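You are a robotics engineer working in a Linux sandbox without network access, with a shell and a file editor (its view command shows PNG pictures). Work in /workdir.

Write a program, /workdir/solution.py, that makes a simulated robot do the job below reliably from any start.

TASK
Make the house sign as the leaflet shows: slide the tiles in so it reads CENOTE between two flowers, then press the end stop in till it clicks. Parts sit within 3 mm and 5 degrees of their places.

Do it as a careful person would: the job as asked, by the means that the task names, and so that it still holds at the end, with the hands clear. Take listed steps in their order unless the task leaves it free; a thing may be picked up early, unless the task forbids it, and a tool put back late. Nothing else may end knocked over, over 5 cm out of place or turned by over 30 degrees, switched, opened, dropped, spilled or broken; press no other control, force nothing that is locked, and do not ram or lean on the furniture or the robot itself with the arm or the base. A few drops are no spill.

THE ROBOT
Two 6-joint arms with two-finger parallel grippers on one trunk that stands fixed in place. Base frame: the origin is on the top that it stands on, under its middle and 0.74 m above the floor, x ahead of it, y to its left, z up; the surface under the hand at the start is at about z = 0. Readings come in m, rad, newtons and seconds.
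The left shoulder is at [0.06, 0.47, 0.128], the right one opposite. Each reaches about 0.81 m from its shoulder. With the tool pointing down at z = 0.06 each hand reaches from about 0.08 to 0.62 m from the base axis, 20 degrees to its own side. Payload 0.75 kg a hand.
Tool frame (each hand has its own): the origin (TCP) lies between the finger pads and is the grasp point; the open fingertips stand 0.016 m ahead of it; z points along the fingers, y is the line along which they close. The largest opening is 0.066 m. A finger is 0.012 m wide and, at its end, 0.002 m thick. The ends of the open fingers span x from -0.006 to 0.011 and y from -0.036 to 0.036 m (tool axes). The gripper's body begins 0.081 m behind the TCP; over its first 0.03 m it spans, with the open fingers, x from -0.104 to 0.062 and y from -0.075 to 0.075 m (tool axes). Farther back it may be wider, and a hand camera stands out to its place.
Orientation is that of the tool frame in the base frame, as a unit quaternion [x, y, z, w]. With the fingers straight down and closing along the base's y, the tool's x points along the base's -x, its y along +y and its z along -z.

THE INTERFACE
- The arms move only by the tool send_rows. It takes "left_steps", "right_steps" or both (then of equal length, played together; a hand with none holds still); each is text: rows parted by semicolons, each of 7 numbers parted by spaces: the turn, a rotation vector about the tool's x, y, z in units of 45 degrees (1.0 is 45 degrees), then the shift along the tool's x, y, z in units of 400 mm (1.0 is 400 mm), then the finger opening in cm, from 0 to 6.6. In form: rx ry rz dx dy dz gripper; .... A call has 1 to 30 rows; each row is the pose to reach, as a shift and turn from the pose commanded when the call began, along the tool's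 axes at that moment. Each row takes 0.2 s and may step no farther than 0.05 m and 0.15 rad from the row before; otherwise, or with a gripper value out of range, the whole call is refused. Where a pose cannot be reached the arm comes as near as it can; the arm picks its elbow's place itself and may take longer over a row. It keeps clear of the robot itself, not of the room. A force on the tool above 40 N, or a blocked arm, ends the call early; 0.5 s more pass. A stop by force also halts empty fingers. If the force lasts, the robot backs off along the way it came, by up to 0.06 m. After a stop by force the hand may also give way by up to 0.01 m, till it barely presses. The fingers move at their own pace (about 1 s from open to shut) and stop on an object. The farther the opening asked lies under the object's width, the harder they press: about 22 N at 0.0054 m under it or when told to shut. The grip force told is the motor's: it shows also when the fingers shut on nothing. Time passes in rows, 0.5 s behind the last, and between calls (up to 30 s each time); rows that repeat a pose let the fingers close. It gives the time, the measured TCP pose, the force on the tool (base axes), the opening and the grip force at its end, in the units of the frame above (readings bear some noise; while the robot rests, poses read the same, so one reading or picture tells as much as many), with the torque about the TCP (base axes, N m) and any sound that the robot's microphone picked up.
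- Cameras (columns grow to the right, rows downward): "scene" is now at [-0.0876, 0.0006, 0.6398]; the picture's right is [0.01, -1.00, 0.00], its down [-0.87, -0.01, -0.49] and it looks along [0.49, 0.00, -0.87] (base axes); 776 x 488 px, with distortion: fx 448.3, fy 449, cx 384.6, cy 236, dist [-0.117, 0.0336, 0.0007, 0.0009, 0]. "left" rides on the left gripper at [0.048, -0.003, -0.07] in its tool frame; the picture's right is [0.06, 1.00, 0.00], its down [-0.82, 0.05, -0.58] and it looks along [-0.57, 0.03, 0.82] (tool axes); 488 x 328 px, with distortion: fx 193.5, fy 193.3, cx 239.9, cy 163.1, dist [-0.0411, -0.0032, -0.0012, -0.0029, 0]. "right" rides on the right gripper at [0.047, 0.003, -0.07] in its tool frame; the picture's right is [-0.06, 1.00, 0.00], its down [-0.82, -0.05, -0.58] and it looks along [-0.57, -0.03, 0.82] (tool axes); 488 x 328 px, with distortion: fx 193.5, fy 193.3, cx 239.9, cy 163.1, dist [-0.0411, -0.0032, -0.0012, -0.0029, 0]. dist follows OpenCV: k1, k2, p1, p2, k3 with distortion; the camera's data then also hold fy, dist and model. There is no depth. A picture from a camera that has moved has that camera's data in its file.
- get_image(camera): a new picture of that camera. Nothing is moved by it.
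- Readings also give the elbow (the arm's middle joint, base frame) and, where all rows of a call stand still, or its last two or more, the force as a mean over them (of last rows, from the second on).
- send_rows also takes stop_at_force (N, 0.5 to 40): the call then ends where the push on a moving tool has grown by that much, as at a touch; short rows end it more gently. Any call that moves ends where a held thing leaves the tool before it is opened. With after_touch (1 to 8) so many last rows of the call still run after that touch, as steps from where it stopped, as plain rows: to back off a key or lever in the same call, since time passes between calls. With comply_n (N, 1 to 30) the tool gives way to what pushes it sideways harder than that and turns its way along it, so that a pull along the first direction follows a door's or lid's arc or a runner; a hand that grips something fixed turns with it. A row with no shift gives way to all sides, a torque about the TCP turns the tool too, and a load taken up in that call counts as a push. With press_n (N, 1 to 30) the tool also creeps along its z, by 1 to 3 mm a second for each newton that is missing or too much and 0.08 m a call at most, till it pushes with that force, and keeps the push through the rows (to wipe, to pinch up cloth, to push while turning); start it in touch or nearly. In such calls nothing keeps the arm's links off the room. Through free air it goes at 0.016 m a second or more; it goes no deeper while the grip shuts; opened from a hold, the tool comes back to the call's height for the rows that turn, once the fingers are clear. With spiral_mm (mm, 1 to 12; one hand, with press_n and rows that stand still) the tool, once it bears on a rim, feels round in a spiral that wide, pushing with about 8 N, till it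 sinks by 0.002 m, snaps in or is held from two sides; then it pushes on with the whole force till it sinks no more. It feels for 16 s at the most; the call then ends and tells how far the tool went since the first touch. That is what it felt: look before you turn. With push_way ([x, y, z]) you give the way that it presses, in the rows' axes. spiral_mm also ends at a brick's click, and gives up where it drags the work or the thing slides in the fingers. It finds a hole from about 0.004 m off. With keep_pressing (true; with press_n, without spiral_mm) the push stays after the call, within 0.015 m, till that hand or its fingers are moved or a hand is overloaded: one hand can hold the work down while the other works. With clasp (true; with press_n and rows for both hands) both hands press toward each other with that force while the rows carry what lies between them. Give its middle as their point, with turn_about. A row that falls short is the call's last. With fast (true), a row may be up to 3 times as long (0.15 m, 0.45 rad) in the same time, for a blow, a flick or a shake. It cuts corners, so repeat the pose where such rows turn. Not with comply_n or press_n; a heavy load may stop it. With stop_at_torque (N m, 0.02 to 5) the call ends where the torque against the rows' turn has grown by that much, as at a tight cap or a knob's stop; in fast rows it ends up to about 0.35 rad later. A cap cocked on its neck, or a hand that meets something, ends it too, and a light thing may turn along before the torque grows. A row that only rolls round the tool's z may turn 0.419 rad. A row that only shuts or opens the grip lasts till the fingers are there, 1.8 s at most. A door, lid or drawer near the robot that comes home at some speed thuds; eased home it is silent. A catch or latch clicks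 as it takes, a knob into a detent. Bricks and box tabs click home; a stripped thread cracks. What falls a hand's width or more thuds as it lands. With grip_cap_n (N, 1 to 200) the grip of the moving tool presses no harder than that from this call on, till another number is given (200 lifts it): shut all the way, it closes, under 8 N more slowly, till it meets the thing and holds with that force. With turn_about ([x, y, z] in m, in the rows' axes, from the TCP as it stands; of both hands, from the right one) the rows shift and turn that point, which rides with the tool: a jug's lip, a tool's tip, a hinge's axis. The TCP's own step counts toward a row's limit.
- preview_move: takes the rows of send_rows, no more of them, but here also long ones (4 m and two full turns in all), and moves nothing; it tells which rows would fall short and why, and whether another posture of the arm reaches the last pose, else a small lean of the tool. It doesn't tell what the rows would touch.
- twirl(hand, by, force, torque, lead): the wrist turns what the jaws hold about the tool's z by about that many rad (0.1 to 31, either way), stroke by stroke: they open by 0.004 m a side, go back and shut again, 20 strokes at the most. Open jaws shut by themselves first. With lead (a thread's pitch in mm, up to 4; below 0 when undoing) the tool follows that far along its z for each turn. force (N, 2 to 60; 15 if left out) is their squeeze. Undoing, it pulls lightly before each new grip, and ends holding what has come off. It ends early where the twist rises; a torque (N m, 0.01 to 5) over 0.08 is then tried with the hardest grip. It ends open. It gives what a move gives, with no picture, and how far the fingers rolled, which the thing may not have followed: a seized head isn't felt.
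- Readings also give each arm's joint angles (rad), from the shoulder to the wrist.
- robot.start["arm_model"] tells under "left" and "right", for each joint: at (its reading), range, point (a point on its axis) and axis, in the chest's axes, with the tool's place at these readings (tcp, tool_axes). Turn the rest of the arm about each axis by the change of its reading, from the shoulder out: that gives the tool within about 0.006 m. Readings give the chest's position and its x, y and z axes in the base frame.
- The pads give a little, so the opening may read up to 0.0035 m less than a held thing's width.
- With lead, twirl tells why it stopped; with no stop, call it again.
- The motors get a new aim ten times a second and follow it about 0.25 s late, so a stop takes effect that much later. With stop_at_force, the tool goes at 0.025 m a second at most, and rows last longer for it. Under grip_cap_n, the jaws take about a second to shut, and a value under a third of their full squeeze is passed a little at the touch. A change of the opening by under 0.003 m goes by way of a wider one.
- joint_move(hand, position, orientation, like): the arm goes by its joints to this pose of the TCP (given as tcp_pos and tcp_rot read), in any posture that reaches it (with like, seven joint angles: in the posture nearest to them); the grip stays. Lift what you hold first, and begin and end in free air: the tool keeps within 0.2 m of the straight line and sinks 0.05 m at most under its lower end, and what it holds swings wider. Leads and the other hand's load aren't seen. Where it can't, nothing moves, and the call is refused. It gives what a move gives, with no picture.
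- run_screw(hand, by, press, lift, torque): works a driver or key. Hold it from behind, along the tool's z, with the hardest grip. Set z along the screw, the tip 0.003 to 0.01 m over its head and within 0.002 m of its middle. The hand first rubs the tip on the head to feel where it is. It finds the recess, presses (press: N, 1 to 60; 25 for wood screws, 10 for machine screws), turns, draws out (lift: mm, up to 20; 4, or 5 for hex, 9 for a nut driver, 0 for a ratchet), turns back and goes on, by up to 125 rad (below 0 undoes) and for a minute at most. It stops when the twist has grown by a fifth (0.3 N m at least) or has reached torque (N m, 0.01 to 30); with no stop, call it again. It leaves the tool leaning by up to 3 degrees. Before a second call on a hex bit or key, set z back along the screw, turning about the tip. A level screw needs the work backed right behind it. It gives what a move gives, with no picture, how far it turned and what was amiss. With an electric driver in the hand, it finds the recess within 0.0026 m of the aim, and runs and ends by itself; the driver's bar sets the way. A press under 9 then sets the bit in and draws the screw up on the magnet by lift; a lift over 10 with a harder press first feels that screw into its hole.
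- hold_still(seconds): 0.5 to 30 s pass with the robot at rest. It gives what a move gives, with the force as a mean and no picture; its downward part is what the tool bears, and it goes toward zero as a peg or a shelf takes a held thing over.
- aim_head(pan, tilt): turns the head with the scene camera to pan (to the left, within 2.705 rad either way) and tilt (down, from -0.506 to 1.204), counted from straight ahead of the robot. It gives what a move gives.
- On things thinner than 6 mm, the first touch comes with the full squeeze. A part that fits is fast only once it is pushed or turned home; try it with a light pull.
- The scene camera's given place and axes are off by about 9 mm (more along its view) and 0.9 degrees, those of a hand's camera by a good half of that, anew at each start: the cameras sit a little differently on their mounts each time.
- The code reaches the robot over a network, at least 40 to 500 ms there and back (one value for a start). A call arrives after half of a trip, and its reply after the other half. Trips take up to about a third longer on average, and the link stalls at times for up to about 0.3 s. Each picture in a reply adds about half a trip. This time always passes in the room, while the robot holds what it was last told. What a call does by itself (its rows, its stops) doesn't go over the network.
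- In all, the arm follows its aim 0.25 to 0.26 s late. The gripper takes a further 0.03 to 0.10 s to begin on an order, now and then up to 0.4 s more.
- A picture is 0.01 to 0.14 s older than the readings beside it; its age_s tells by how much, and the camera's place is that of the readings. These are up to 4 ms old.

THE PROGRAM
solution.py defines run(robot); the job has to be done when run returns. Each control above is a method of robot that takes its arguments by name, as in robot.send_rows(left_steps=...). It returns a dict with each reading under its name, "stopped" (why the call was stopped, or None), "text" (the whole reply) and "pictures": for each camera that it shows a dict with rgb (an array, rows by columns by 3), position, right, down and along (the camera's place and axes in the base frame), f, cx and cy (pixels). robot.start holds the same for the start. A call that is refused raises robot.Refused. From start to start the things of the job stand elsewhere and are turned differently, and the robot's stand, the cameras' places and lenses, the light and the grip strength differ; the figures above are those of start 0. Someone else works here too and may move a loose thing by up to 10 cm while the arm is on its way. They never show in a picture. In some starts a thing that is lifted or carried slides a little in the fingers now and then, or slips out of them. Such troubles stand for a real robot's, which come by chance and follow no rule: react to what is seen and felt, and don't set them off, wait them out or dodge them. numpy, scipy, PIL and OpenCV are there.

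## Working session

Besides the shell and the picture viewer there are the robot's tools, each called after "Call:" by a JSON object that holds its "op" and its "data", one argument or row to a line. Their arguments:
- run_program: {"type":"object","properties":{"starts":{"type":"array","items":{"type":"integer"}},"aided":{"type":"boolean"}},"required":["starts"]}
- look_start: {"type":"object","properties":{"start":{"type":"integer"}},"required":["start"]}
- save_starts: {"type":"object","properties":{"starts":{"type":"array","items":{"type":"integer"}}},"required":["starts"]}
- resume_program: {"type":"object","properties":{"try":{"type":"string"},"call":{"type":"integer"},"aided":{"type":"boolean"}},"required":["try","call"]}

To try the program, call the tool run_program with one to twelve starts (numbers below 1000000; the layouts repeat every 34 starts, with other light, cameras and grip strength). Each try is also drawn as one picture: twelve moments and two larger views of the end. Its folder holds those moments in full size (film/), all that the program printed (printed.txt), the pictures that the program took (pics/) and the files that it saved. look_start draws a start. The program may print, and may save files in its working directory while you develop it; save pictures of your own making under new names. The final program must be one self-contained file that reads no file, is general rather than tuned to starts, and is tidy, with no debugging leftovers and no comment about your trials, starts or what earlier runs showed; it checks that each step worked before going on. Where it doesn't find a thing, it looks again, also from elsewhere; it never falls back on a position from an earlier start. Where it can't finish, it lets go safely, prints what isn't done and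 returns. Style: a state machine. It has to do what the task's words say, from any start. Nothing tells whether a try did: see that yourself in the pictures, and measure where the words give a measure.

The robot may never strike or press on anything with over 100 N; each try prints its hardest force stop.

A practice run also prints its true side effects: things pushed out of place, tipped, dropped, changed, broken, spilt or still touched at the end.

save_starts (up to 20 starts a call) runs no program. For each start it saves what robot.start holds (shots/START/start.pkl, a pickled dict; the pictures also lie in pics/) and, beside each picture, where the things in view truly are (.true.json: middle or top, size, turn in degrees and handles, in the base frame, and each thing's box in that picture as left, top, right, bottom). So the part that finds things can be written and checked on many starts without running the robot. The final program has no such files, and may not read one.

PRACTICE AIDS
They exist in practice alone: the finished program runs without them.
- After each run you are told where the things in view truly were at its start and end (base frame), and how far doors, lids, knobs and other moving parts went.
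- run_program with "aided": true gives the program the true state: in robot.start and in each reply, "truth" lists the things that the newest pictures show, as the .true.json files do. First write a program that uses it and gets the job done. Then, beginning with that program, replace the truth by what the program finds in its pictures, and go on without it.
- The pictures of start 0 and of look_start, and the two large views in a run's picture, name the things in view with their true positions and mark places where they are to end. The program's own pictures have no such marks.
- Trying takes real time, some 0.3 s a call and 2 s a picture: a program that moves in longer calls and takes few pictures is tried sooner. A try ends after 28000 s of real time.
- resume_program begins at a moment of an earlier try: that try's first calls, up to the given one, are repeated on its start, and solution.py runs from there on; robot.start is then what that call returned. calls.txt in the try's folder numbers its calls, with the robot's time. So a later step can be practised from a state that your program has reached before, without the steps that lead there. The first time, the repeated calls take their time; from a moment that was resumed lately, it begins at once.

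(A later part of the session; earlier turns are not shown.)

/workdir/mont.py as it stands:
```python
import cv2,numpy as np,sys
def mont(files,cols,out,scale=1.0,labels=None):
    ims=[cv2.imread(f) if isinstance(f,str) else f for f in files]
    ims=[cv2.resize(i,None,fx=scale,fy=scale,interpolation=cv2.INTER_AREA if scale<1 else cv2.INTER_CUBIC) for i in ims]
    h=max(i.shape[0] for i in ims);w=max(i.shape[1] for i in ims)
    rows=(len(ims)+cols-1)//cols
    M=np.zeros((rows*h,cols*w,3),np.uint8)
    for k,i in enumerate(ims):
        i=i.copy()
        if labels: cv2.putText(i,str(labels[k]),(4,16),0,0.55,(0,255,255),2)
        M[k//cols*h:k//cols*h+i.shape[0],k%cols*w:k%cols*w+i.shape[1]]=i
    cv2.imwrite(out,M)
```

View /workdir/v/m0.png

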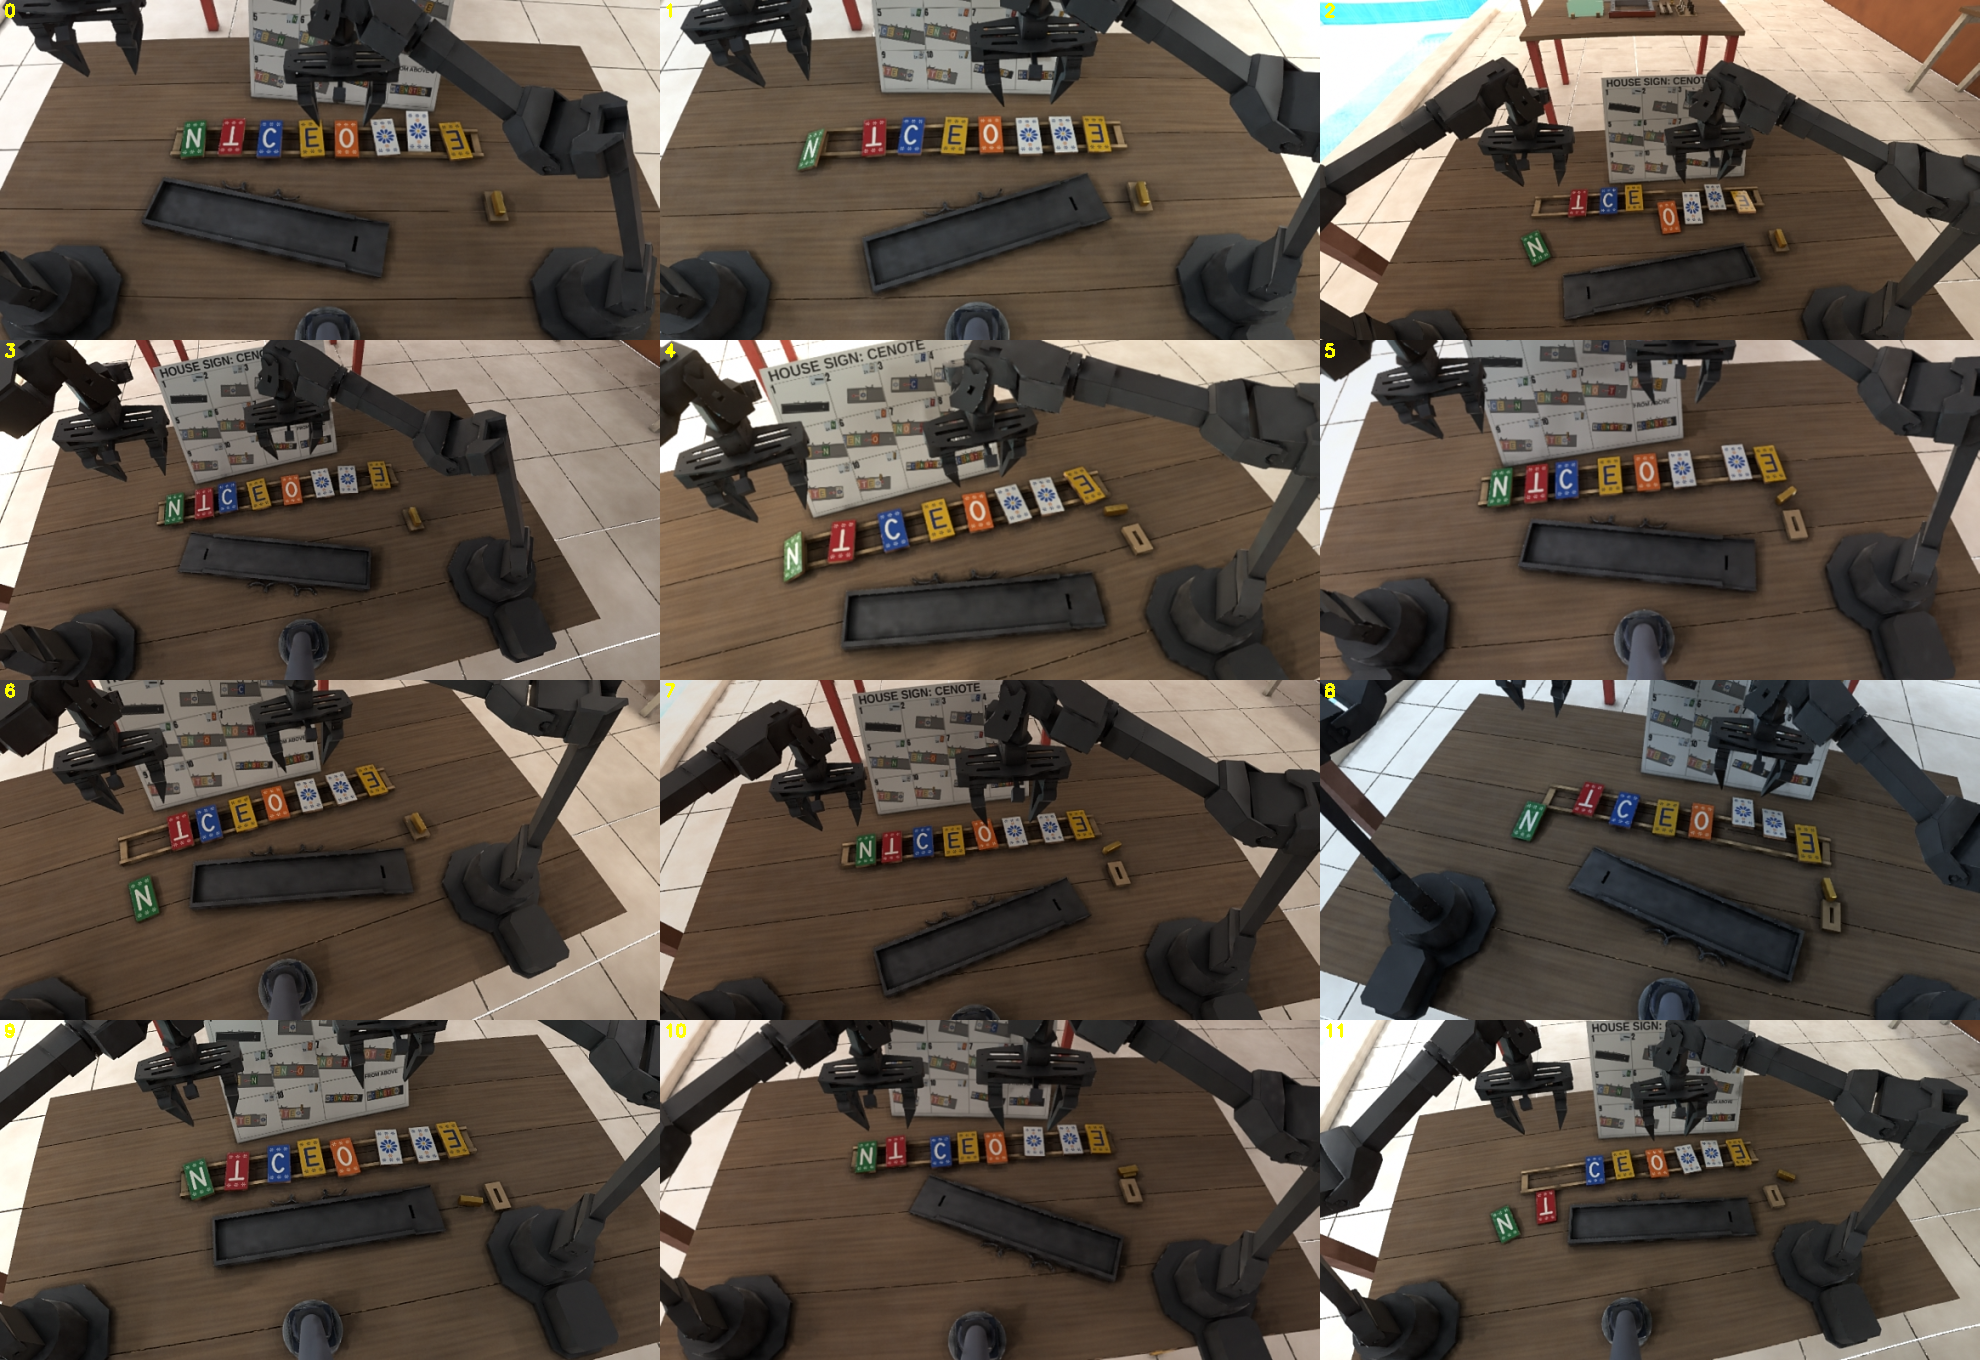

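View /workdir/v/m12.png

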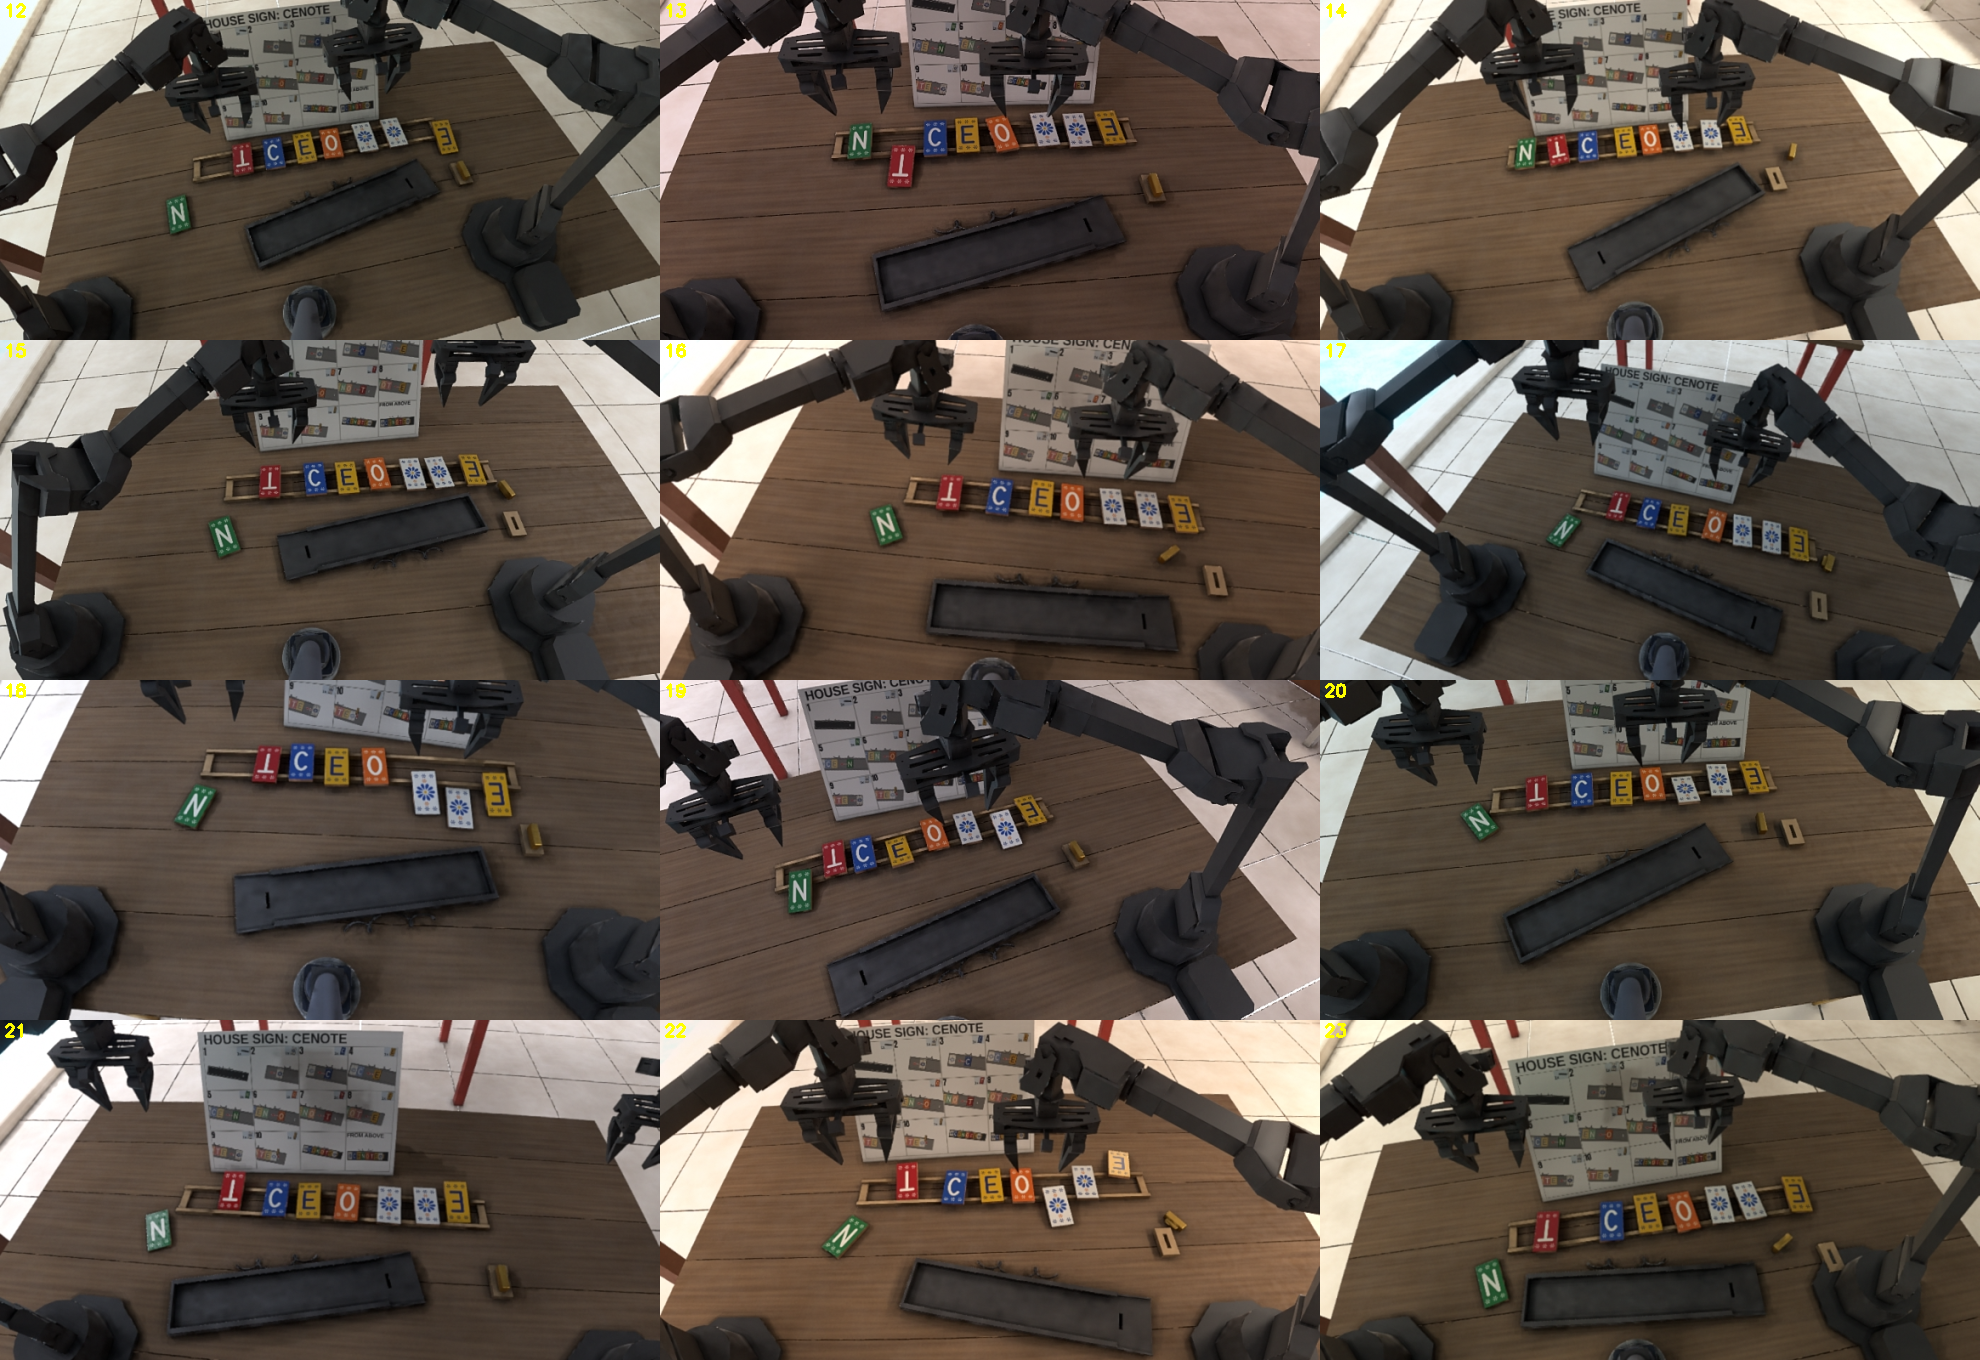

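```bash
cd /workdir; python3 -c "
from mont import *
r=range(24,36)
mont([cv2.imread(f'shots/{s}/pics/000_scene.png')[:400] for s in r],3,f'v/m24.png',0.85,list(r))
"
python3 - <<'E'
import json,pickle,numpy as np
for s in range(20,40):
    t=json.load(open(f'/workdir/shots/{s}/pics/000_scene.true.json'))['things']
    print(s,' | '.join(f"{x['name'][:5]} {x['centre']} {x['yaw']:.0f}"+(f" T{x['tilt']}" if x['tilt'] else '') for x in t if ('tile' not in x['name'] and 'leaf' not in x['name']) or x['tilt'] or x['centre'][2]<0.01))
for s in list(range(0,12))+[34,35,36]:
    d=pickle.load(open(f'/workdir/shots/{s}/start.pkl','rb'))
    p=d['pictures']
    print(s,p['scene']['position'],p['scene']['f'],p['scene']['rgb'].shape,p['right']['f'],p['right']['rgb'].shape,d['head pan, tilt'],d['arm_model']['left']['point'][1],d['arm_model']['right']['point'][1],d['chest position'])
E
```

```text
20 iron  [0.217, 0.004, 0.01] -68 | flowe [0.432, -0.162, 0.015] -89 T14 | lette [0.404, 0.304, 0.004] -55 | end s [0.323, -0.312, 0.013] -95
21 iron  [0.213, 0.1, 0.01] -78 | lette [0.429, -0.217, 0.015] 92 T14 | lette [0.321, 0.405, 0.004] -67 | lette [0.427, 0.267, 0.015] 91 T13 | end s [0.25, -0.28, 0.017] -90
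22 iron  [0.187, -0.08, 0.01] -103 | flowe [0.397, -0.163, 0.012] -84 T10 | lette [0.516, -0.328, 0.012] 76 T9 | lette [0.341, 0.292, 0.004] -123 | lette [0.477, 0.17, 0.015] 93 T13 | end s [0.349, -0.412, 0.007] -55 T90
23 iron  [0.149, -0.034, 0.01] -96 | lette [0.209, 0.263, 0.004] -74 | end s [0.194, -0.332, 0.013] 30
24 iron  [0.177, -0.009, 0.01] 94 | end s [0.253, -0.356, 0.015] 100 T7
25 iron  [0.161, -0.096, 0.01] 93 | flowe [0.429, -0.207, 0.015] -90 T14 | lette [0.531, 0.063, 0.004] -89 | flowe [0.462, -0.301, 0.012] -84 T10 | end s [0.244, -0.386, 0.007] 62 T90
26 iron  [0.227, -0.071, 0.01] -69 | end s [0.383, -0.414, 0.013] -132
27 iron  [0.223, -0.077, 0.01] 99 | lette [0.398, -0.317, 0.012] 91 T10 | lette [0.347, 0.224, 0.004] -86 | lette [0.492, 0.184, 0.016] 88 T15 | end s [0.398, -0.42, 0.013] -72
28 iron  [0.205, 0.156, 0.01] 77 | lette [0.52, 0.237, 0.004] -98 | end s [0.311, -0.392, 0.013] -102
29 iron  [0.142, -0.173, 0.01] -94 | end s [0.246, -0.487, 0.014] -64 T7
30 iron  [0.194, 0.002, 0.01] -93 | lette [0.365, -0.043, 0.015] -89 T14 | end s [0.307, -0.358, 0.007] 108 T90
31 iron  [0.203, 0.064, 0.01] 71 | flowe [0.477, -0.2, 0.011] -90 T8 | end s [0.226, -0.221, 0.013] -176
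32 iron  [0.197, 0.009, 0.01] 79 | flowe [0.429, -0.061, 0.015] -90 T14 | end s [0.336, -0.301, 0.013] -29
33 iron  [0.21, 0.119, 0.01] 78 | lette [0.522, 0.244, 0.004] -76 | flowe [0.284, -0.252, 0.004] -74 | end s [0.319, -0.388, 0.013] 145
34 iron  [0.22, 0.114, 0.01] -102 | flowe [0.428, -0.194, 0.015] -90 T14 | end s [0.25, -0.33, 0.017] -90
35 iron  [0.203, -0.025, 0.01] -74 | lette [0.385, 0.338, 0.013] -94 T23 | end s [0.25, -0.33, 0.017] -90
36 iron  [0.202, -0.064, 0.01] 97 | flowe [0.418, -0.167, 0.016] -91 T15 | lette [0.432, -0.316, 0.015] 88 T14 | lette [0.322, 0.252, 0.004] -61 | lette [0.393, -0.099, 0.012] -86 T9 | end s [0.3, -0.38, 0.017] -90
37 iron  [0.195, 0.04, 0.01] 73 | end s [0.25, -0.33, 0.017] -90
38 iron  [0.209, -0.076, 0.01] -101 | lette [0.399, 0.235, 0.014] -91 T26 | end s [0.323, -0.415, 0.013] -7
39 iron  [0.18, -0.007, 0.01] -102 | end s [0.265, -0.326, 0.013] 30
0 [-8.760e-02  6.000e-04  6.398e-01] 448.3 (488, 776, 3) 193.5 (328, 488, 3) [0.009, 1.056] [0.06, 0.47, 0.0] [0.06, -0.47, 0.0] [-0.0002, 0.0, 0.1281]
1 [-0.0898 -0.0025  0.6379] 444.8 (488, 776, 3) 193.5 (328, 488, 3) [-0.037, 1.084] [0.06, 0.47, 0.0] [0.06, -0.47, 0.0] [-0.0001, 0.0, 0.128]
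2 [-0.0769 -0.0067  0.6518] 339.8 (488, 776, 3) 193.5 (328, 488, 3) [-0.08, 0.902] [0.06, 0.47, 0.0] [0.06, -0.47, 0.0] [-0.0001, 0.0001, 0.128]
3 [-0.0911 -0.0149  0.6382] 342.3 (488, 776, 3) 193.5 (328, 488, 3) [-0.215, 1.079] [0.06, 0.47, 0.0] [0.06, -0.47, 0.0] [0.0, -0.0, 0.128]
4 [-0.0857 -0.0222  0.645 ] 456.6 (488, 776, 3) 193.5 (328, 488, 3) [-0.29, 0.988] [0.06, 0.47, 0.0] [0.06, -0.47, 0.0] [-0.0001, -0.0001, 0.128]
5 [-0.0946 -0.0061  0.6341] 412.7 (488, 776, 3) 193.5 (328, 488, 3) [-0.093, 1.14] [0.06, 0.47, 0.0] [0.06, -0.47, 0.0] [0.0001, -0.0001, 0.1278]
6 [-0.0959 -0.023   0.6361] 384.5 (488, 776, 3) 193.5 (328, 488, 3) [-0.346, 1.11] [0.06, 0.47, 0.0] [0.06, -0.47, 0.0] [0.0, -0.0, 0.128]
7 [-0.0845 -0.0113  0.6438] 387.1 (488, 776, 3) 193.5 (328, 488, 3) [-0.15, 1.004] [0.06, 0.47, 0.0] [0.06, -0.47, 0.0] [0.0001, 0.0002, 0.1281]
8 [-0.0907  0.0165  0.6387] 427.4 (488, 776, 3) 193.5 (328, 488, 3) [0.234, 1.072] [0.06, 0.47, 0.0] [0.06, -0.47, 0.0] [-0.0001, 0.0002, 0.1281]
9 [-0.0935 -0.012   0.6356] 413.8 (488, 776, 3) 193.5 (328, 488, 3) [-0.18, 1.117] [0.06, 0.47, 0.0] [0.06, -0.47, 0.0] [-0.0, 0.0, 0.1281]
10 [-0.0891 -0.0054  0.6387] 387.4 (488, 776, 3) 193.5 (328, 488, 3) [-0.077, 1.072] [0.06, 0.47, 0.0] [0.06, -0.47, 0.0] [0.0001, -0.0, 0.128]
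11 [-0.0912 -0.0123  0.6376] 338.1 (488, 776, 3) 193.5 (328, 488, 3) [-0.178, 1.087] [0.06, 0.47, 0.0] [0.06, -0.47, 0.0] [0.0, 0.0, 0.128]
34 [-0.0902  0.0122  0.6384] 346.5 (488, 776, 3) 193.5 (328, 488, 3) [0.173, 1.077] [0.06, 0.47, 0.0] [0.06, -0.47, 0.0] [-0.0001, -0.0001, 0.1279]
35 [-0.0849  0.0014  0.6425] 439.5 (488, 776, 3) 193.5 (328, 488, 3) [0.019, 1.019] [0.06, 0.47, 0.0] [0.06, -0.47, 0.0] [0.0002, 0.0001, 0.1282]
36 [-0.0989 -0.0183  0.6325] 420.3 (488, 776, 3) 193.5 (328, 488, 3) [-0.291, 1.162] [0.06, 0.47, 0.0] [0.06, -0.47, 0.0] [-0.0001, -0.0001, 0.128]
```

View /workdir/v/m24.png

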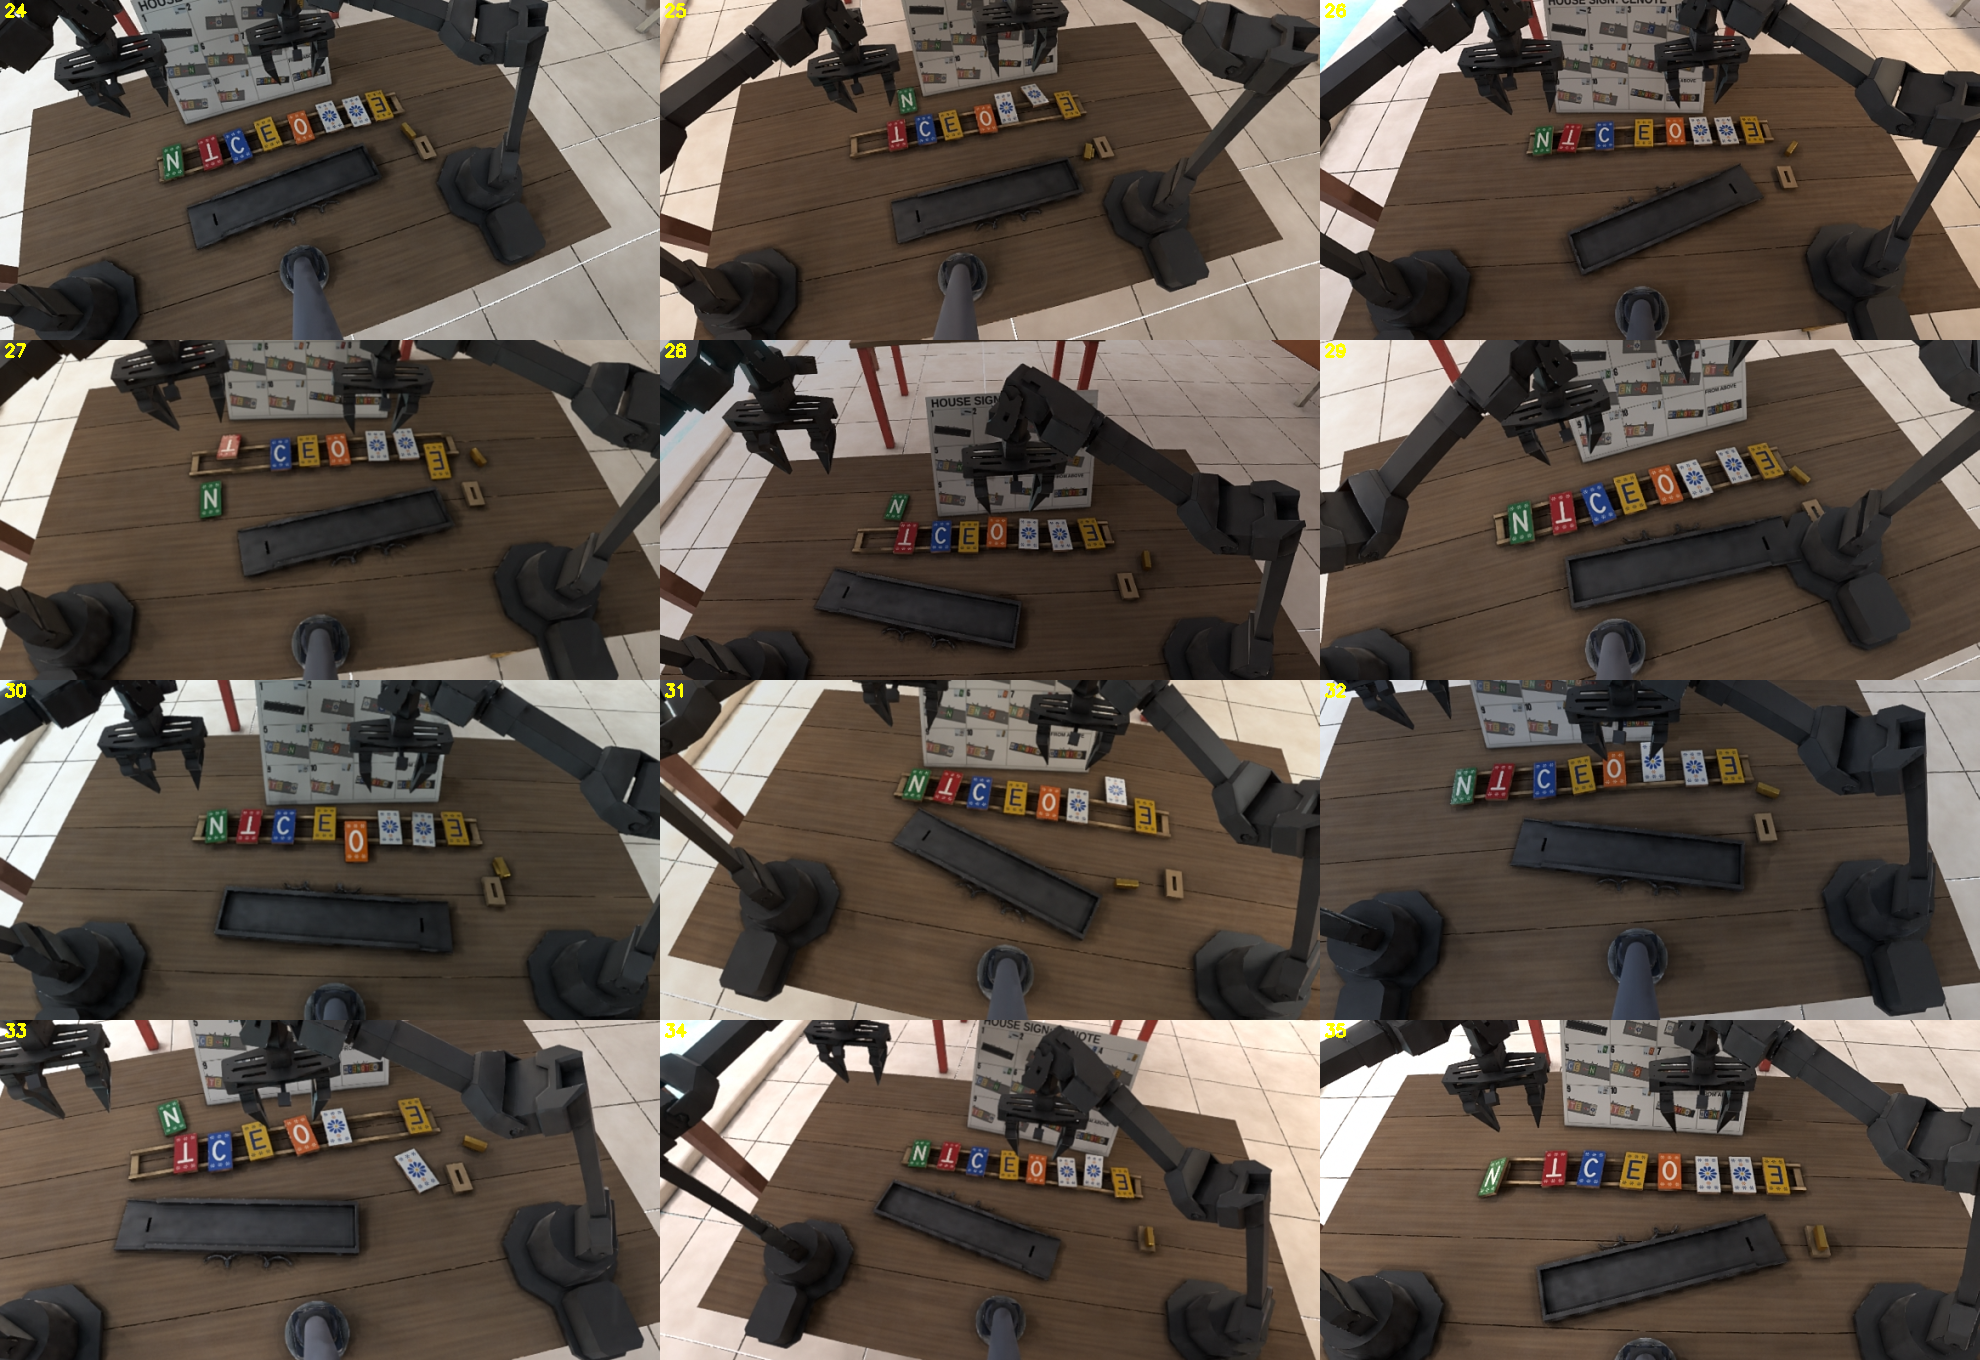

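```bash
cd /workdir; cat > xlib.py <<'E'
import numpy as np, cv2, pickle, time
from scipy.spatial.transform import Rotation as Rot
np.set_printoptions(precision=4,suppress=True,linewidth=160)
def Rz(a): return Rot.from_euler('z',a,degrees=True).as_matrix()
def Ry(a): return Rot.from_euler('y',a,degrees=True).as_matrix()
def Rx(a): return Rot.from_euler('x',a,degrees=True).as_matrix()
DOWN=np.diag([-1.,1,-1])
def ori(yaw=0,pitch=0,roll=0):
    # pitch>0: fingers point forward (away from camera side)
    return Rz(yaw)@Ry(-pitch)@Rx(roll)@DOWN
class X:
    def __init__(s,robot):
        s.r=robot; s.last=robot.start; s.grip={'left':6.6,'right':6.6}; s.log=[]; s.n=0
    def pose(s,h):
        return Rot.from_quat(s.last[h+'_tcp_rot']).as_matrix(),np.array(s.last[h+'_tcp_pos'])
    def call(s,name,**k):
        r=getattr(s.r,name)(**k)
        if 'left_tcp_pos' in r or 'right_tcp_pos' in r:
            s.last={**s.last,**r}
        s.log.append((name,k,r))
        return r
    def rel(s,h,dR,dp,grip=None,step=0.04,hold=0,rs=0.13,**k):
        if grip is not None: s.grip[h]=grip
        rv=Rot.from_matrix(dR).as_rotvec()
        n=max(1,int(np.ceil(max(np.linalg.norm(dp)/step,np.linalg.norm(rv)/rs))))
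        rows=[np.r_[rv*f/(np.pi/4),np.array(dp)*f/0.4,s.grip[h]] for f in list(np.arange(1,n+1)/n)+[1]*hold]
        return s.call('send_rows',**{h+'_steps':';'.join(' '.join('%.5f'%v for v in r) for r in rows)},**k)
    def go(s,h,R,p,it=2,quiet=False,**k):
        for i in range(it):
            R0,p0=s.pose(h)
            r=s.rel(h,R0.T@R,R0.T@(np.array(p)-p0),**k)
            R1,p1=s.pose(h)
            if not quiet: print(h,'t',r['time_s'],'err mm',(p1-p)*1000,'deg',np.degrees(Rot.from_matrix(R1@R.T).as_rotvec()),'F',r[h+'_force'],r['stopped'])
            if r['stopped']: break
        return r
    def pic(s,c,tag=''):
        r=s.call('get_image',camera=c); r['tag']=tag; r['state']={k:v for k,v in s.last.items() if k not in('pictures','text','truth','arm_model')}
        return r['pictures'][c]
    def save(s):
        pickle.dump((s.r.start,s.log),open('log.pkl','wb'))
E
cat > e1.py <<'E'
def run(robot):
    x=X(robot)
    try:
        print(robot.start.keys())
        r=x.go('left',ori(0),[0.25,0.45,0.3],it=1)
        print(r['text'],r.keys(),r['pictures'].keys())
        # leaflet
        for y in (0.07,-0.04,-0.15):
            for z,px in ((0.2,0.47),(0.11,0.44)):
                x.go('right',ori(0,25),[px+0.02,y,z+0.0],it=1)
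                x.pic('right','leaf')
        print(x.log[-1][2]['text'],x.log[-1][2].keys())
        x.go('right',ori(0,0),[0.35,-0.04,0.15],it=1)
        x.go('right',ori(0,0),[0.41,0.0,0.07],it=2); x.pic('right','tile')
        x.go('right',ori(0,0),[0.41,-0.16,0.07],it=2); x.pic('right','tile')
        x.go('right',ori(0,0),[0.26,-0.33,0.06],it=2); x.pic('right','stop')
        x.go('right',ori(90,0),[0.25,-0.32,0.06],it=2); x.pic('right','stop')
        x.go('right',ori(78,0),[0.185,-0.05,0.06],it=2); x.pic('right','mouth')
        x.go('right',ori(78,20),[0.19,-0.04,0.04],it=2); x.pic('right','mouth')
        x.go('right',ori(-12,0),[0.2,-0.08,0.06],it=3); x.pic('right','mouth')
        x.go('right',ori(-12,0),[0.25,-0.08,0.06],it=2); x.pic('right','mouth')
        x.go('right',ori(0,0),[0.25,-0.4,0.3],it=1)
        x.pic('scene')
        r=x.call('aim_head',pan=0,tilt=0.7); print(r['text'],r['pictures'].keys())
        x.pic('scene')
    finally:
        x.save()
E
cat xlib.py e1.py > solution.py
```

```text
(no output)
```

Call:
{"op": "run_program", "data": {
  "starts": [0],
  "aided": true
}}

```text
start 0: the program ran to its end; ended at 51 s after 43 calls; force stops 0; side effects: none; picture: runs/004_start0/film.png
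truly, at the start (base frame, m): iron sign frame middle [0.22, 0.114, 0.01], turned -102.0 degrees; flower tile middle [0.41, -0.122, 0.016], turned -85.0 degrees; letter tile middle [0.405, 0.12, 0.016], turned -90.0 degrees; letter tile middle [0.404, -0.272, 0.016], turned 97.0 degrees; letter tile middle [0.405, 0.283, 0.016], turned -85.0 degrees; letter tile middle [0.405, -0.04, 0.016], turned -90.0 degrees; letter tile middle [0.41, 0.201, 0.016], turned 91.0 degrees; letter tile middle [0.406, 0.033, 0.016], turned -85.0 degrees; flower tile middle [0.428, -0.194, 0.015], turned -90.0 degrees; end stop middle [0.25, -0.33, 0.017], turned -90.0 degrees; leaflet middle [0.612, -0.042, 0.133], turned -96.0 degrees
truly, at the end (base frame, m): iron sign frame middle [0.221, 0.115, 0.01], turned -102.0 degrees; flower tile middle [0.41, -0.122, 0.016], turned -85.0 degrees; letter tile middle [0.405, 0.12, 0.016], turned -90.0 degrees; letter tile middle [0.404, -0.272, 0.016], turned 97.0 degrees; letter tile middle [0.405, 0.283, 0.016], turned -85.0 degrees; letter tile middle [0.405, -0.04, 0.016], turned -90.0 degrees; letter tile middle [0.41, 0.201, 0.016], turned 91.0 degrees; letter tile middle [0.406, 0.033, 0.016], turned -85.0 degrees; flower tile middle [0.428, -0.194, 0.015], turned -90.0 degrees; end stop middle [0.25, -0.33, 0.017], turned -90.0 degrees
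ht t 14.8 err mm [-0.3 -3.1 13.6] deg [ 0.6875 -1.9478 -0.1146] F [-11.5, -17.4, -5.6] None
right t 16.3 err mm [-2.5  3.6  2.3] deg [0.1146 0.1146 0.    ] F [-10.1, -12.8, -1.7] None
right t 17.3 err mm [ -2.6  -2.1 -28.8] deg [-2.1768  1.9476  0.    ] F [14.9, 21.5, -2.7] None
right t 19.6 err mm [0.8 1.5 3.7] deg [ 1.0313 -0.1146  0.3438] F [13.4, 12.4, -1.1] None
right t 20.6 err mm [ 1.2 -1.   3.6] deg [ 0.6875 -0.3438 -0.1146] F [11.0, 8.5, -1.2] None
right t 23.1 err mm [0.4 1.2 3.9] deg [ 0.1146 -0.3438  0.1146] F [8.5, 7.5, -1.6] None
right t 24.2 err mm [-0.1 -0.2  2.9] deg [ 0.4584 -0.5729  0.2292] F [5.0, 4.9, 1.9] None
right t 28.1 err mm [1.8 0.1 2.2] deg [ 0.2431 -0.5673 -0.6483] F [-1.4, -2.3, 0.8] None
right t 29.1 err mm [1.1 0.4 0.9] deg [ 0.1621 -0.3242  0.4862] F [-2.1, -1.5, 2.2] None
right t 31.8 err mm [ 1.7 -5.9 -4.3] deg [-0.2884  0.3561  0.071 ] F [-4.0, -13.2, -0.4] None
right t 32.8 err mm [-0.8  2.5  0.1] deg [-0.3223  0.0339 -0.5014] F [-3.7, -14.0, -0.9] None
right t 34.7 err mm [ -2.5   0.3 -12.4] deg [-1.9856  0.2637  0.4714] F [3.1, 15.0, -5.0] None
right t 35.7 err mm [ 0.1 -0.7 -0.2] deg [0.4721 0.0761 0.077 ] F [3.7, 14.2, -3.9] None
right t 39.6 err mm [-0.2  0.5 11.9] deg [ 1.7748 -0.6472  0.1798] F [-5.0, -12.2, -1.9] None
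right t 40.6 err mm [-0.2 -0.6  1. ] deg [ 0.024  0.228 -0.174] F [-5.1, -12.6, -0.2] None
right t 41.7 err mm [-0.1 -0.3 -0.2] deg [-0.204  0.252 -0.174] F [-3.7, -12.0, 0.6] None
right t 43.4 err mm [-0.8  0.5 -0.1] deg [ 0.     0.    -0.174] F [-6.1, -12.3, -0.7] None
right t 44.4 err mm [-0.3  0.7 -0.4] deg [ 0.     0.    -0.174] F [-6.0, -12.5, -1.2] None
right t 47.9 err mm [ 4.9  1.8 -8.2] deg [-0.1146  1.1459  0.    ] F [4.3, 1.5, -6.4] None
time_s: 49.9
left_tcp_pos: [0.2498, 0.4505, 0.2995]
left_tcp_rot: [-0.004, 1.0, -0.002, -0.002]
left_force: [1.4, 0.1, -0.5]
left_moment: [-0.04, -0.01, 0.0]
left_finger_gap: 0.066
left_gripper_force: 0.1
left_joint angles: [0.098, -0.52, 0.0, 1.817, 0.005, 1.848, 0.105]
left_elbow: [-0.0368, 0.4789, 0.4208]
right_tcp_pos: [0.2549, -0.3995, 0.2931]
right_tcp_rot: [0.001, 1.0, 0.0, -0.01]
right_force: [3.6, 2.4, -6.6]
right_moment: [0.03, -0.35, -0.04]
right_finger_gap: 0.0659
right_gripper_force: 0.1
right_joint angles: [0.34, -0.464, 0.0, 1.799, 0.007, 1.824, 0.344]
right_elbow: [-0.0155, -0.4995, 0.4234]
chest position: [-0.0002, 0.0, 0.1281]
chest axes: [[1.0, 0.0, 0.0], [0.0, 1.0, 0.0], [0.0, 0.0, 1.0]]
head pan, tilt: [0.002, 0.702] dict_keys([])
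```

```bash
cd /workdir; ls runs/004_start0 runs/004_start0/pics | head -80; head -c 5000 runs/004_start0/printed.txt; cat runs/004_start0/calls.txt | head -20
```

```text
runs/004_start0:
calls.txt
film
film.png
log.pkl
pics
printed.txt
solution.py

runs/004_start0/pics:
000_left.json
000_left.png
000_right.json
000_right.png
000_scene.json
000_scene.png
003_right.json
003_right.png
005_right.json
005_right.png
008_right.json
008_right.png
010_right.json
010_right.png
012_right.json
012_right.png
015_right.json
015_right.png
019_right.json
019_right.png
023_right.json
023_right.png
027_right.json
027_right.png
031_right.json
031_right.png
034_right.json
034_right.png
038_right.json
038_right.png
043_right.json
043_right.png
046_right.json
046_right.png
049_scene.json
049_scene.png
051_scene.json
051_scene.png
dict_keys(['stopped', 'text', 'time_s', 'left_tcp_pos', 'left_tcp_rot', 'left_force', 'left_moment', 'left_finger_gap', 'left_gripper_force', 'left_joint angles', 'left_elbow', 'right_tcp_pos', 'right_tcp_rot', 'right_force', 'right_moment', 'right_finger_gap', 'right_gripper_force', 'right_joint angles', 'right_elbow', 'chest position', 'chest axes', 'head pan, tilt', 'truth', 'pictures', 'arm_model'])
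left t 1.7 err mm [ 3.  -1.8  0. ] deg [-0.3438  0.1146  0.1146] F [8.3, -1.5, 6.6] None
time_s: 1.7
left_tcp_pos: [0.253, 0.4482, 0.3]
left_tcp_rot: [-0.001, 1.0, -0.003, -0.001]
left_force: [8.3, -1.5, 6.6]
left_moment: [-0.14, -0.27, 0.02]
left_finger_gap: 0.066
left_gripper_force: 0.1
left_joint angles: [0.106, -0.51, 0.0, 1.808, 0.005, 1.845, 0.11]
left_elbow: [-0.0346, 0.4787, 0.4222]
right_tcp_pos: [0.2897, -0.0037, 0.2121]
right_tcp_rot: [0.0, 1.0, -0.007, -0.004]
right_force: [0.0, -1.2, -1.9]
right_moment: [-0.09, -0.1, -0.05]
right_finger_gap: 0.0659
right_gripper_force: 0.1
right_joint angles: [1.114, 0.691, 0.0, 0.574, 0.0, 1.894, 1.112]
right_elbow: [0.1664, -0.2593, 0.3202]
left joints allow a turn about the tool's z of: [3.142, -2.967]
chest position: [-0.0002, 0.0, 0.1281]
chest axes: [[1.0, 0.0, 0.0], [0.0, 1.0, 0.0], [0.0, 0.0, 1.0]]
head pan, tilt: [0.009, 1.056] dict_keys(['stopped', 'text', 'time_s', 'left_tcp_pos', 'left_tcp_rot', 'left_force', 'left_moment', 'left_finger_gap', 'left_gripper_force', 'left_joint angles', 'left_elbow', 'right_tcp_pos', 'right_tcp_rot', 'right_force', 'right_moment', 'right_finger_gap', 'right_gripper_force', 'right_joint angles', 'right_elbow', "left joints allow a turn about the tool's z of", 'chest position', 'chest axes', 'head pan, tilt', 'truth', 'pictures']) dict_keys([])
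right t 2.7 err mm [-179.4  -66.1   18.5] deg [ 0.0876 22.3648  0.1375] F [-5.6, -8.4, -2.6] None
right t 4.2 err mm [-141.4  -64.2  101. ] deg [-0.3876 21.1014  0.1503] F [-4.5, -5.7, 1.1] None
right t 6.6 err mm [-0.3 -0.6 -0.9] deg [ 0.634   0.0419 -0.2117] F [-8.5, -10.7, -2.8] None
right t 8.6 err mm [  5.6   1.  -20.6] deg [-1.9276  1.2108 -0.3099] F [17.4, 22.1, -0.4] None
right t 10.6 err mm [-1.2  0.3  0.5] deg [ 0.6711 -0.2937  0.1488] F [14.9, 13.6, 2.6] None
right t 12.5 err mm [ 0.2 -3.   4.1] deg [0.2237 0.1785 0.0496] F [10.8, 11.3, 0.1] None
taken dict_keys(['stopped', 'text', 'taken', 'truth', 'pictures', 'tag', 'state'])
right t 14.8 err mm [-0.3 -3.1 13.6] deg [ 0.6875 -1.9478 -0.1146] F [-11.5, -17.4, -5.6] None
right t 16.3 err mm [-2.5  3.6  2.3] deg [0.1146 0.1146 0.    ] F [-10.1, -12.8, -1.7] None
right t 17.3 err mm [ -2.6  -2.1 -28.8] deg [-2.1768  1.9476  0.    ] F [14.9, 21.5, -2.7] None
right t 19.6 err mm [0.8 1.5 3.7] deg [ 1.0313 -0.1146  0.3438] F [13.4, 12.4, -1.1] None
right t 20.6 err mm [ 1.2 -1.   3.6] deg [ 0.6875 -0.3438 -0.1146] F [11.0, 8.5, -1.2] None
right t 23.1 err mm [0.4 1.2 3.9] deg [ 0.1146 -0.3438  0.1146] F [8.5, 7.5, -1.6] None
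right t 24.2 err mm [-0.1 -0.2  2.9] deg [ 0.4584 -0.5729  0.2292] F [5.0, 4.9, 1.9] None
right t 28.1 err mm [1.8 0.1 2.2] deg [ 0.2431 -0.5673 -0.6483] F [-1.4, -2.3, 0.8] None
right t 29.1 err mm [1.1 0.4 0.9] deg [ 0.1621 -0.3242  0.4862] F [-2.1, -1.5, 2.2] None
right t 31.8 err mm [ 1.7 -5.9 -4.3] deg [-0.2884  0.3561  0.071 ] F [-4.0, -13.2, -0.4] None
right t 32.8 err mm [-0.8  2.5  0.1] deg [-0.3223  0.0339 -0.5014] F [-3.7, -14.0, -0.9] None
right t 34.7 err mm [ -2.5   0.3 -12.4] deg [-1.9856  0.2637  0.4714] F [3.1, 15.0, -5.0] None
right t 35.7 err mm [ 0.1 -0.7 -0.2] deg [0.4721 0.0761 0.077 ] F [3.7, 14.2, -3.9] None
right t 39.6 err mm [-0.2  0.5 11.9] deg [ 1.7748 -0.6472  0.1798] F [-5.0, -12.2, -1.9] None
right t 40.6 err mm [-0.2 -0.6  1. ] deg [ 0.024  0.228 -0.174] F [-5.1, -12.6, -0.2] None
right t 41.7 err mm [-0.1 -0.3 -0.2] deg [-0.204  0.252 -0.174] F [-3.7, -12.0, 0.6] None
right t 43.4 err mm [-0.8  0.5 -0.1] deg [ 0.     0.    -0.174] F [-6.1, -12.3, -0.7] None
right t 44.4 err mm [-0.3  0.7 -0.4] deg [ 0.     0.    -0.174] F [-6.0, -12.5, -1.2] None
right t 47.9 err mm [ 4.9  1.8 -8.2] deg [-0.1146  1.1459  0.    ] F [4.3, 1.5, -6.4] None
time_s: 49.9
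left_tcp_pos: [0.2498, 0.4505, 0.2995]
left_tcp_rot: [-0.004, 1.0, -0.002, -0.002]
left_force: [1.4, 0.1, -0.5]
left_moment: [-0.04, -0.01, 0.0]
left_finger_gap: 0.066
left_gripper_force: 0.1
left_joint angles: [0.098, -0.52, 0.0, 1.817, 0.005, 1.848, 0.105]
left_elbow: [-0.0368, 0.4789, 0.4208]
right_tcp_pos: [0.2549, -0.3995, 0.2931]
right_tcp_rot: [0.001, 1.0, 0.0, -0.01]
right_force: [3.6, 2.4, -6.6]
right_moment: [0.03, -0.35, -0.04]
right_finger_gap: 0.0659
right_gripper_force: 0.1
right_joint angles: [0.34, -0.464, 0.0, 1.799, 0.007, 1.824, 0.344]
right_elbow: [-0.0155, -0.4995, 0.4234]
chest position: [-0.0002, 0.0, 0.1281]
chest axes: [[1.0, 0.0, 0.0], [0.0, 1.0, 0.0], [0.0, 0.0, 1.0]]
head pan, tilt: [0.002, 0.702] dict_keys([])
1 1.7 s send_rows
2 2.7 s send_rows
3 3.0 s get_image
4 4.2 s send_rows
5 4.5 s get_image
6 6.6 s send_rows
7 6.9 s get_image
8 8.6 s send_rows
9 8.9 s get_image
10 10.6 s send_rows
11 11.0 s get_image
12 12.5 s send_rows
13 12.9 s get_image
14 14.8 s send_rows
15 16.3 s send_rows
16 17.3 s send_rows
17 17.6 s get_image
18 19.6 s send_rows
19 20.6 s send_rows
20 21.0 s get_image
```

```bash
cd /workdir; python3 -c "
from mont import *
import glob,pickle
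f=sorted(glob.glob('runs/004_start0/pics/*_right.png'))[1:]
mont(f[:6],3,'v/a.png',1.3,[x[-13:-10] for x in f[:6]])
mont(f[6:],3,'v/b.png',1.35,[x[-13:-10] for x in f[6:]])
st,log=pickle.load(open('runs/004_start0/log.pkl','rb'))
print(log[1][2]['text']); print(log[2][2]['text'])
"
```

```text
time_s: 2.7
left_tcp_pos: [0.2522, 0.4495, 0.2996]
left_tcp_rot: [-0.003, 1.0, -0.003, -0.002]
left_force: [8.9, -1.2, 5.9]
left_moment: [-0.07, -0.25, 0.01]
left_finger_gap: 0.066
left_gripper_force: 0.1
left_joint angles: [0.101, -0.511, 0.0, 1.812, 0.005, 1.845, 0.106]
left_elbow: [-0.0337, 0.4781, 0.4195]
right_tcp_pos: [0.3106, 0.0039, 0.2185]
right_tcp_rot: [-0.001, 1.0, 0.001, 0.023]
right_force: [-5.6, -8.4, -2.6]
right_moment: [0.31, 0.0, 0.05]
right_finger_gap: 0.0659
right_gripper_force: 0.0
right_joint angles: [1.1, 0.843, 0.0, 0.262, -0.044, 2.016, 1.079]
right_elbow: [0.1745, -0.2356, 0.2847]
right hand out of reach, approached as far as the arm can: row 1 (row 1: the arm is stretched; short by 0.011 m and 0.017 rad)
right joints allow a turn about the tool's z of: [1.92, -4.014]
chest position: [-0.0002, 0.0, 0.1281]
chest axes: [[1.0, 0.0, 0.0], [0.0, 1.0, 0.0], [0.0, 0.0, 1.0]]
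head pan, tilt: [0.009, 1.056]
taken
```

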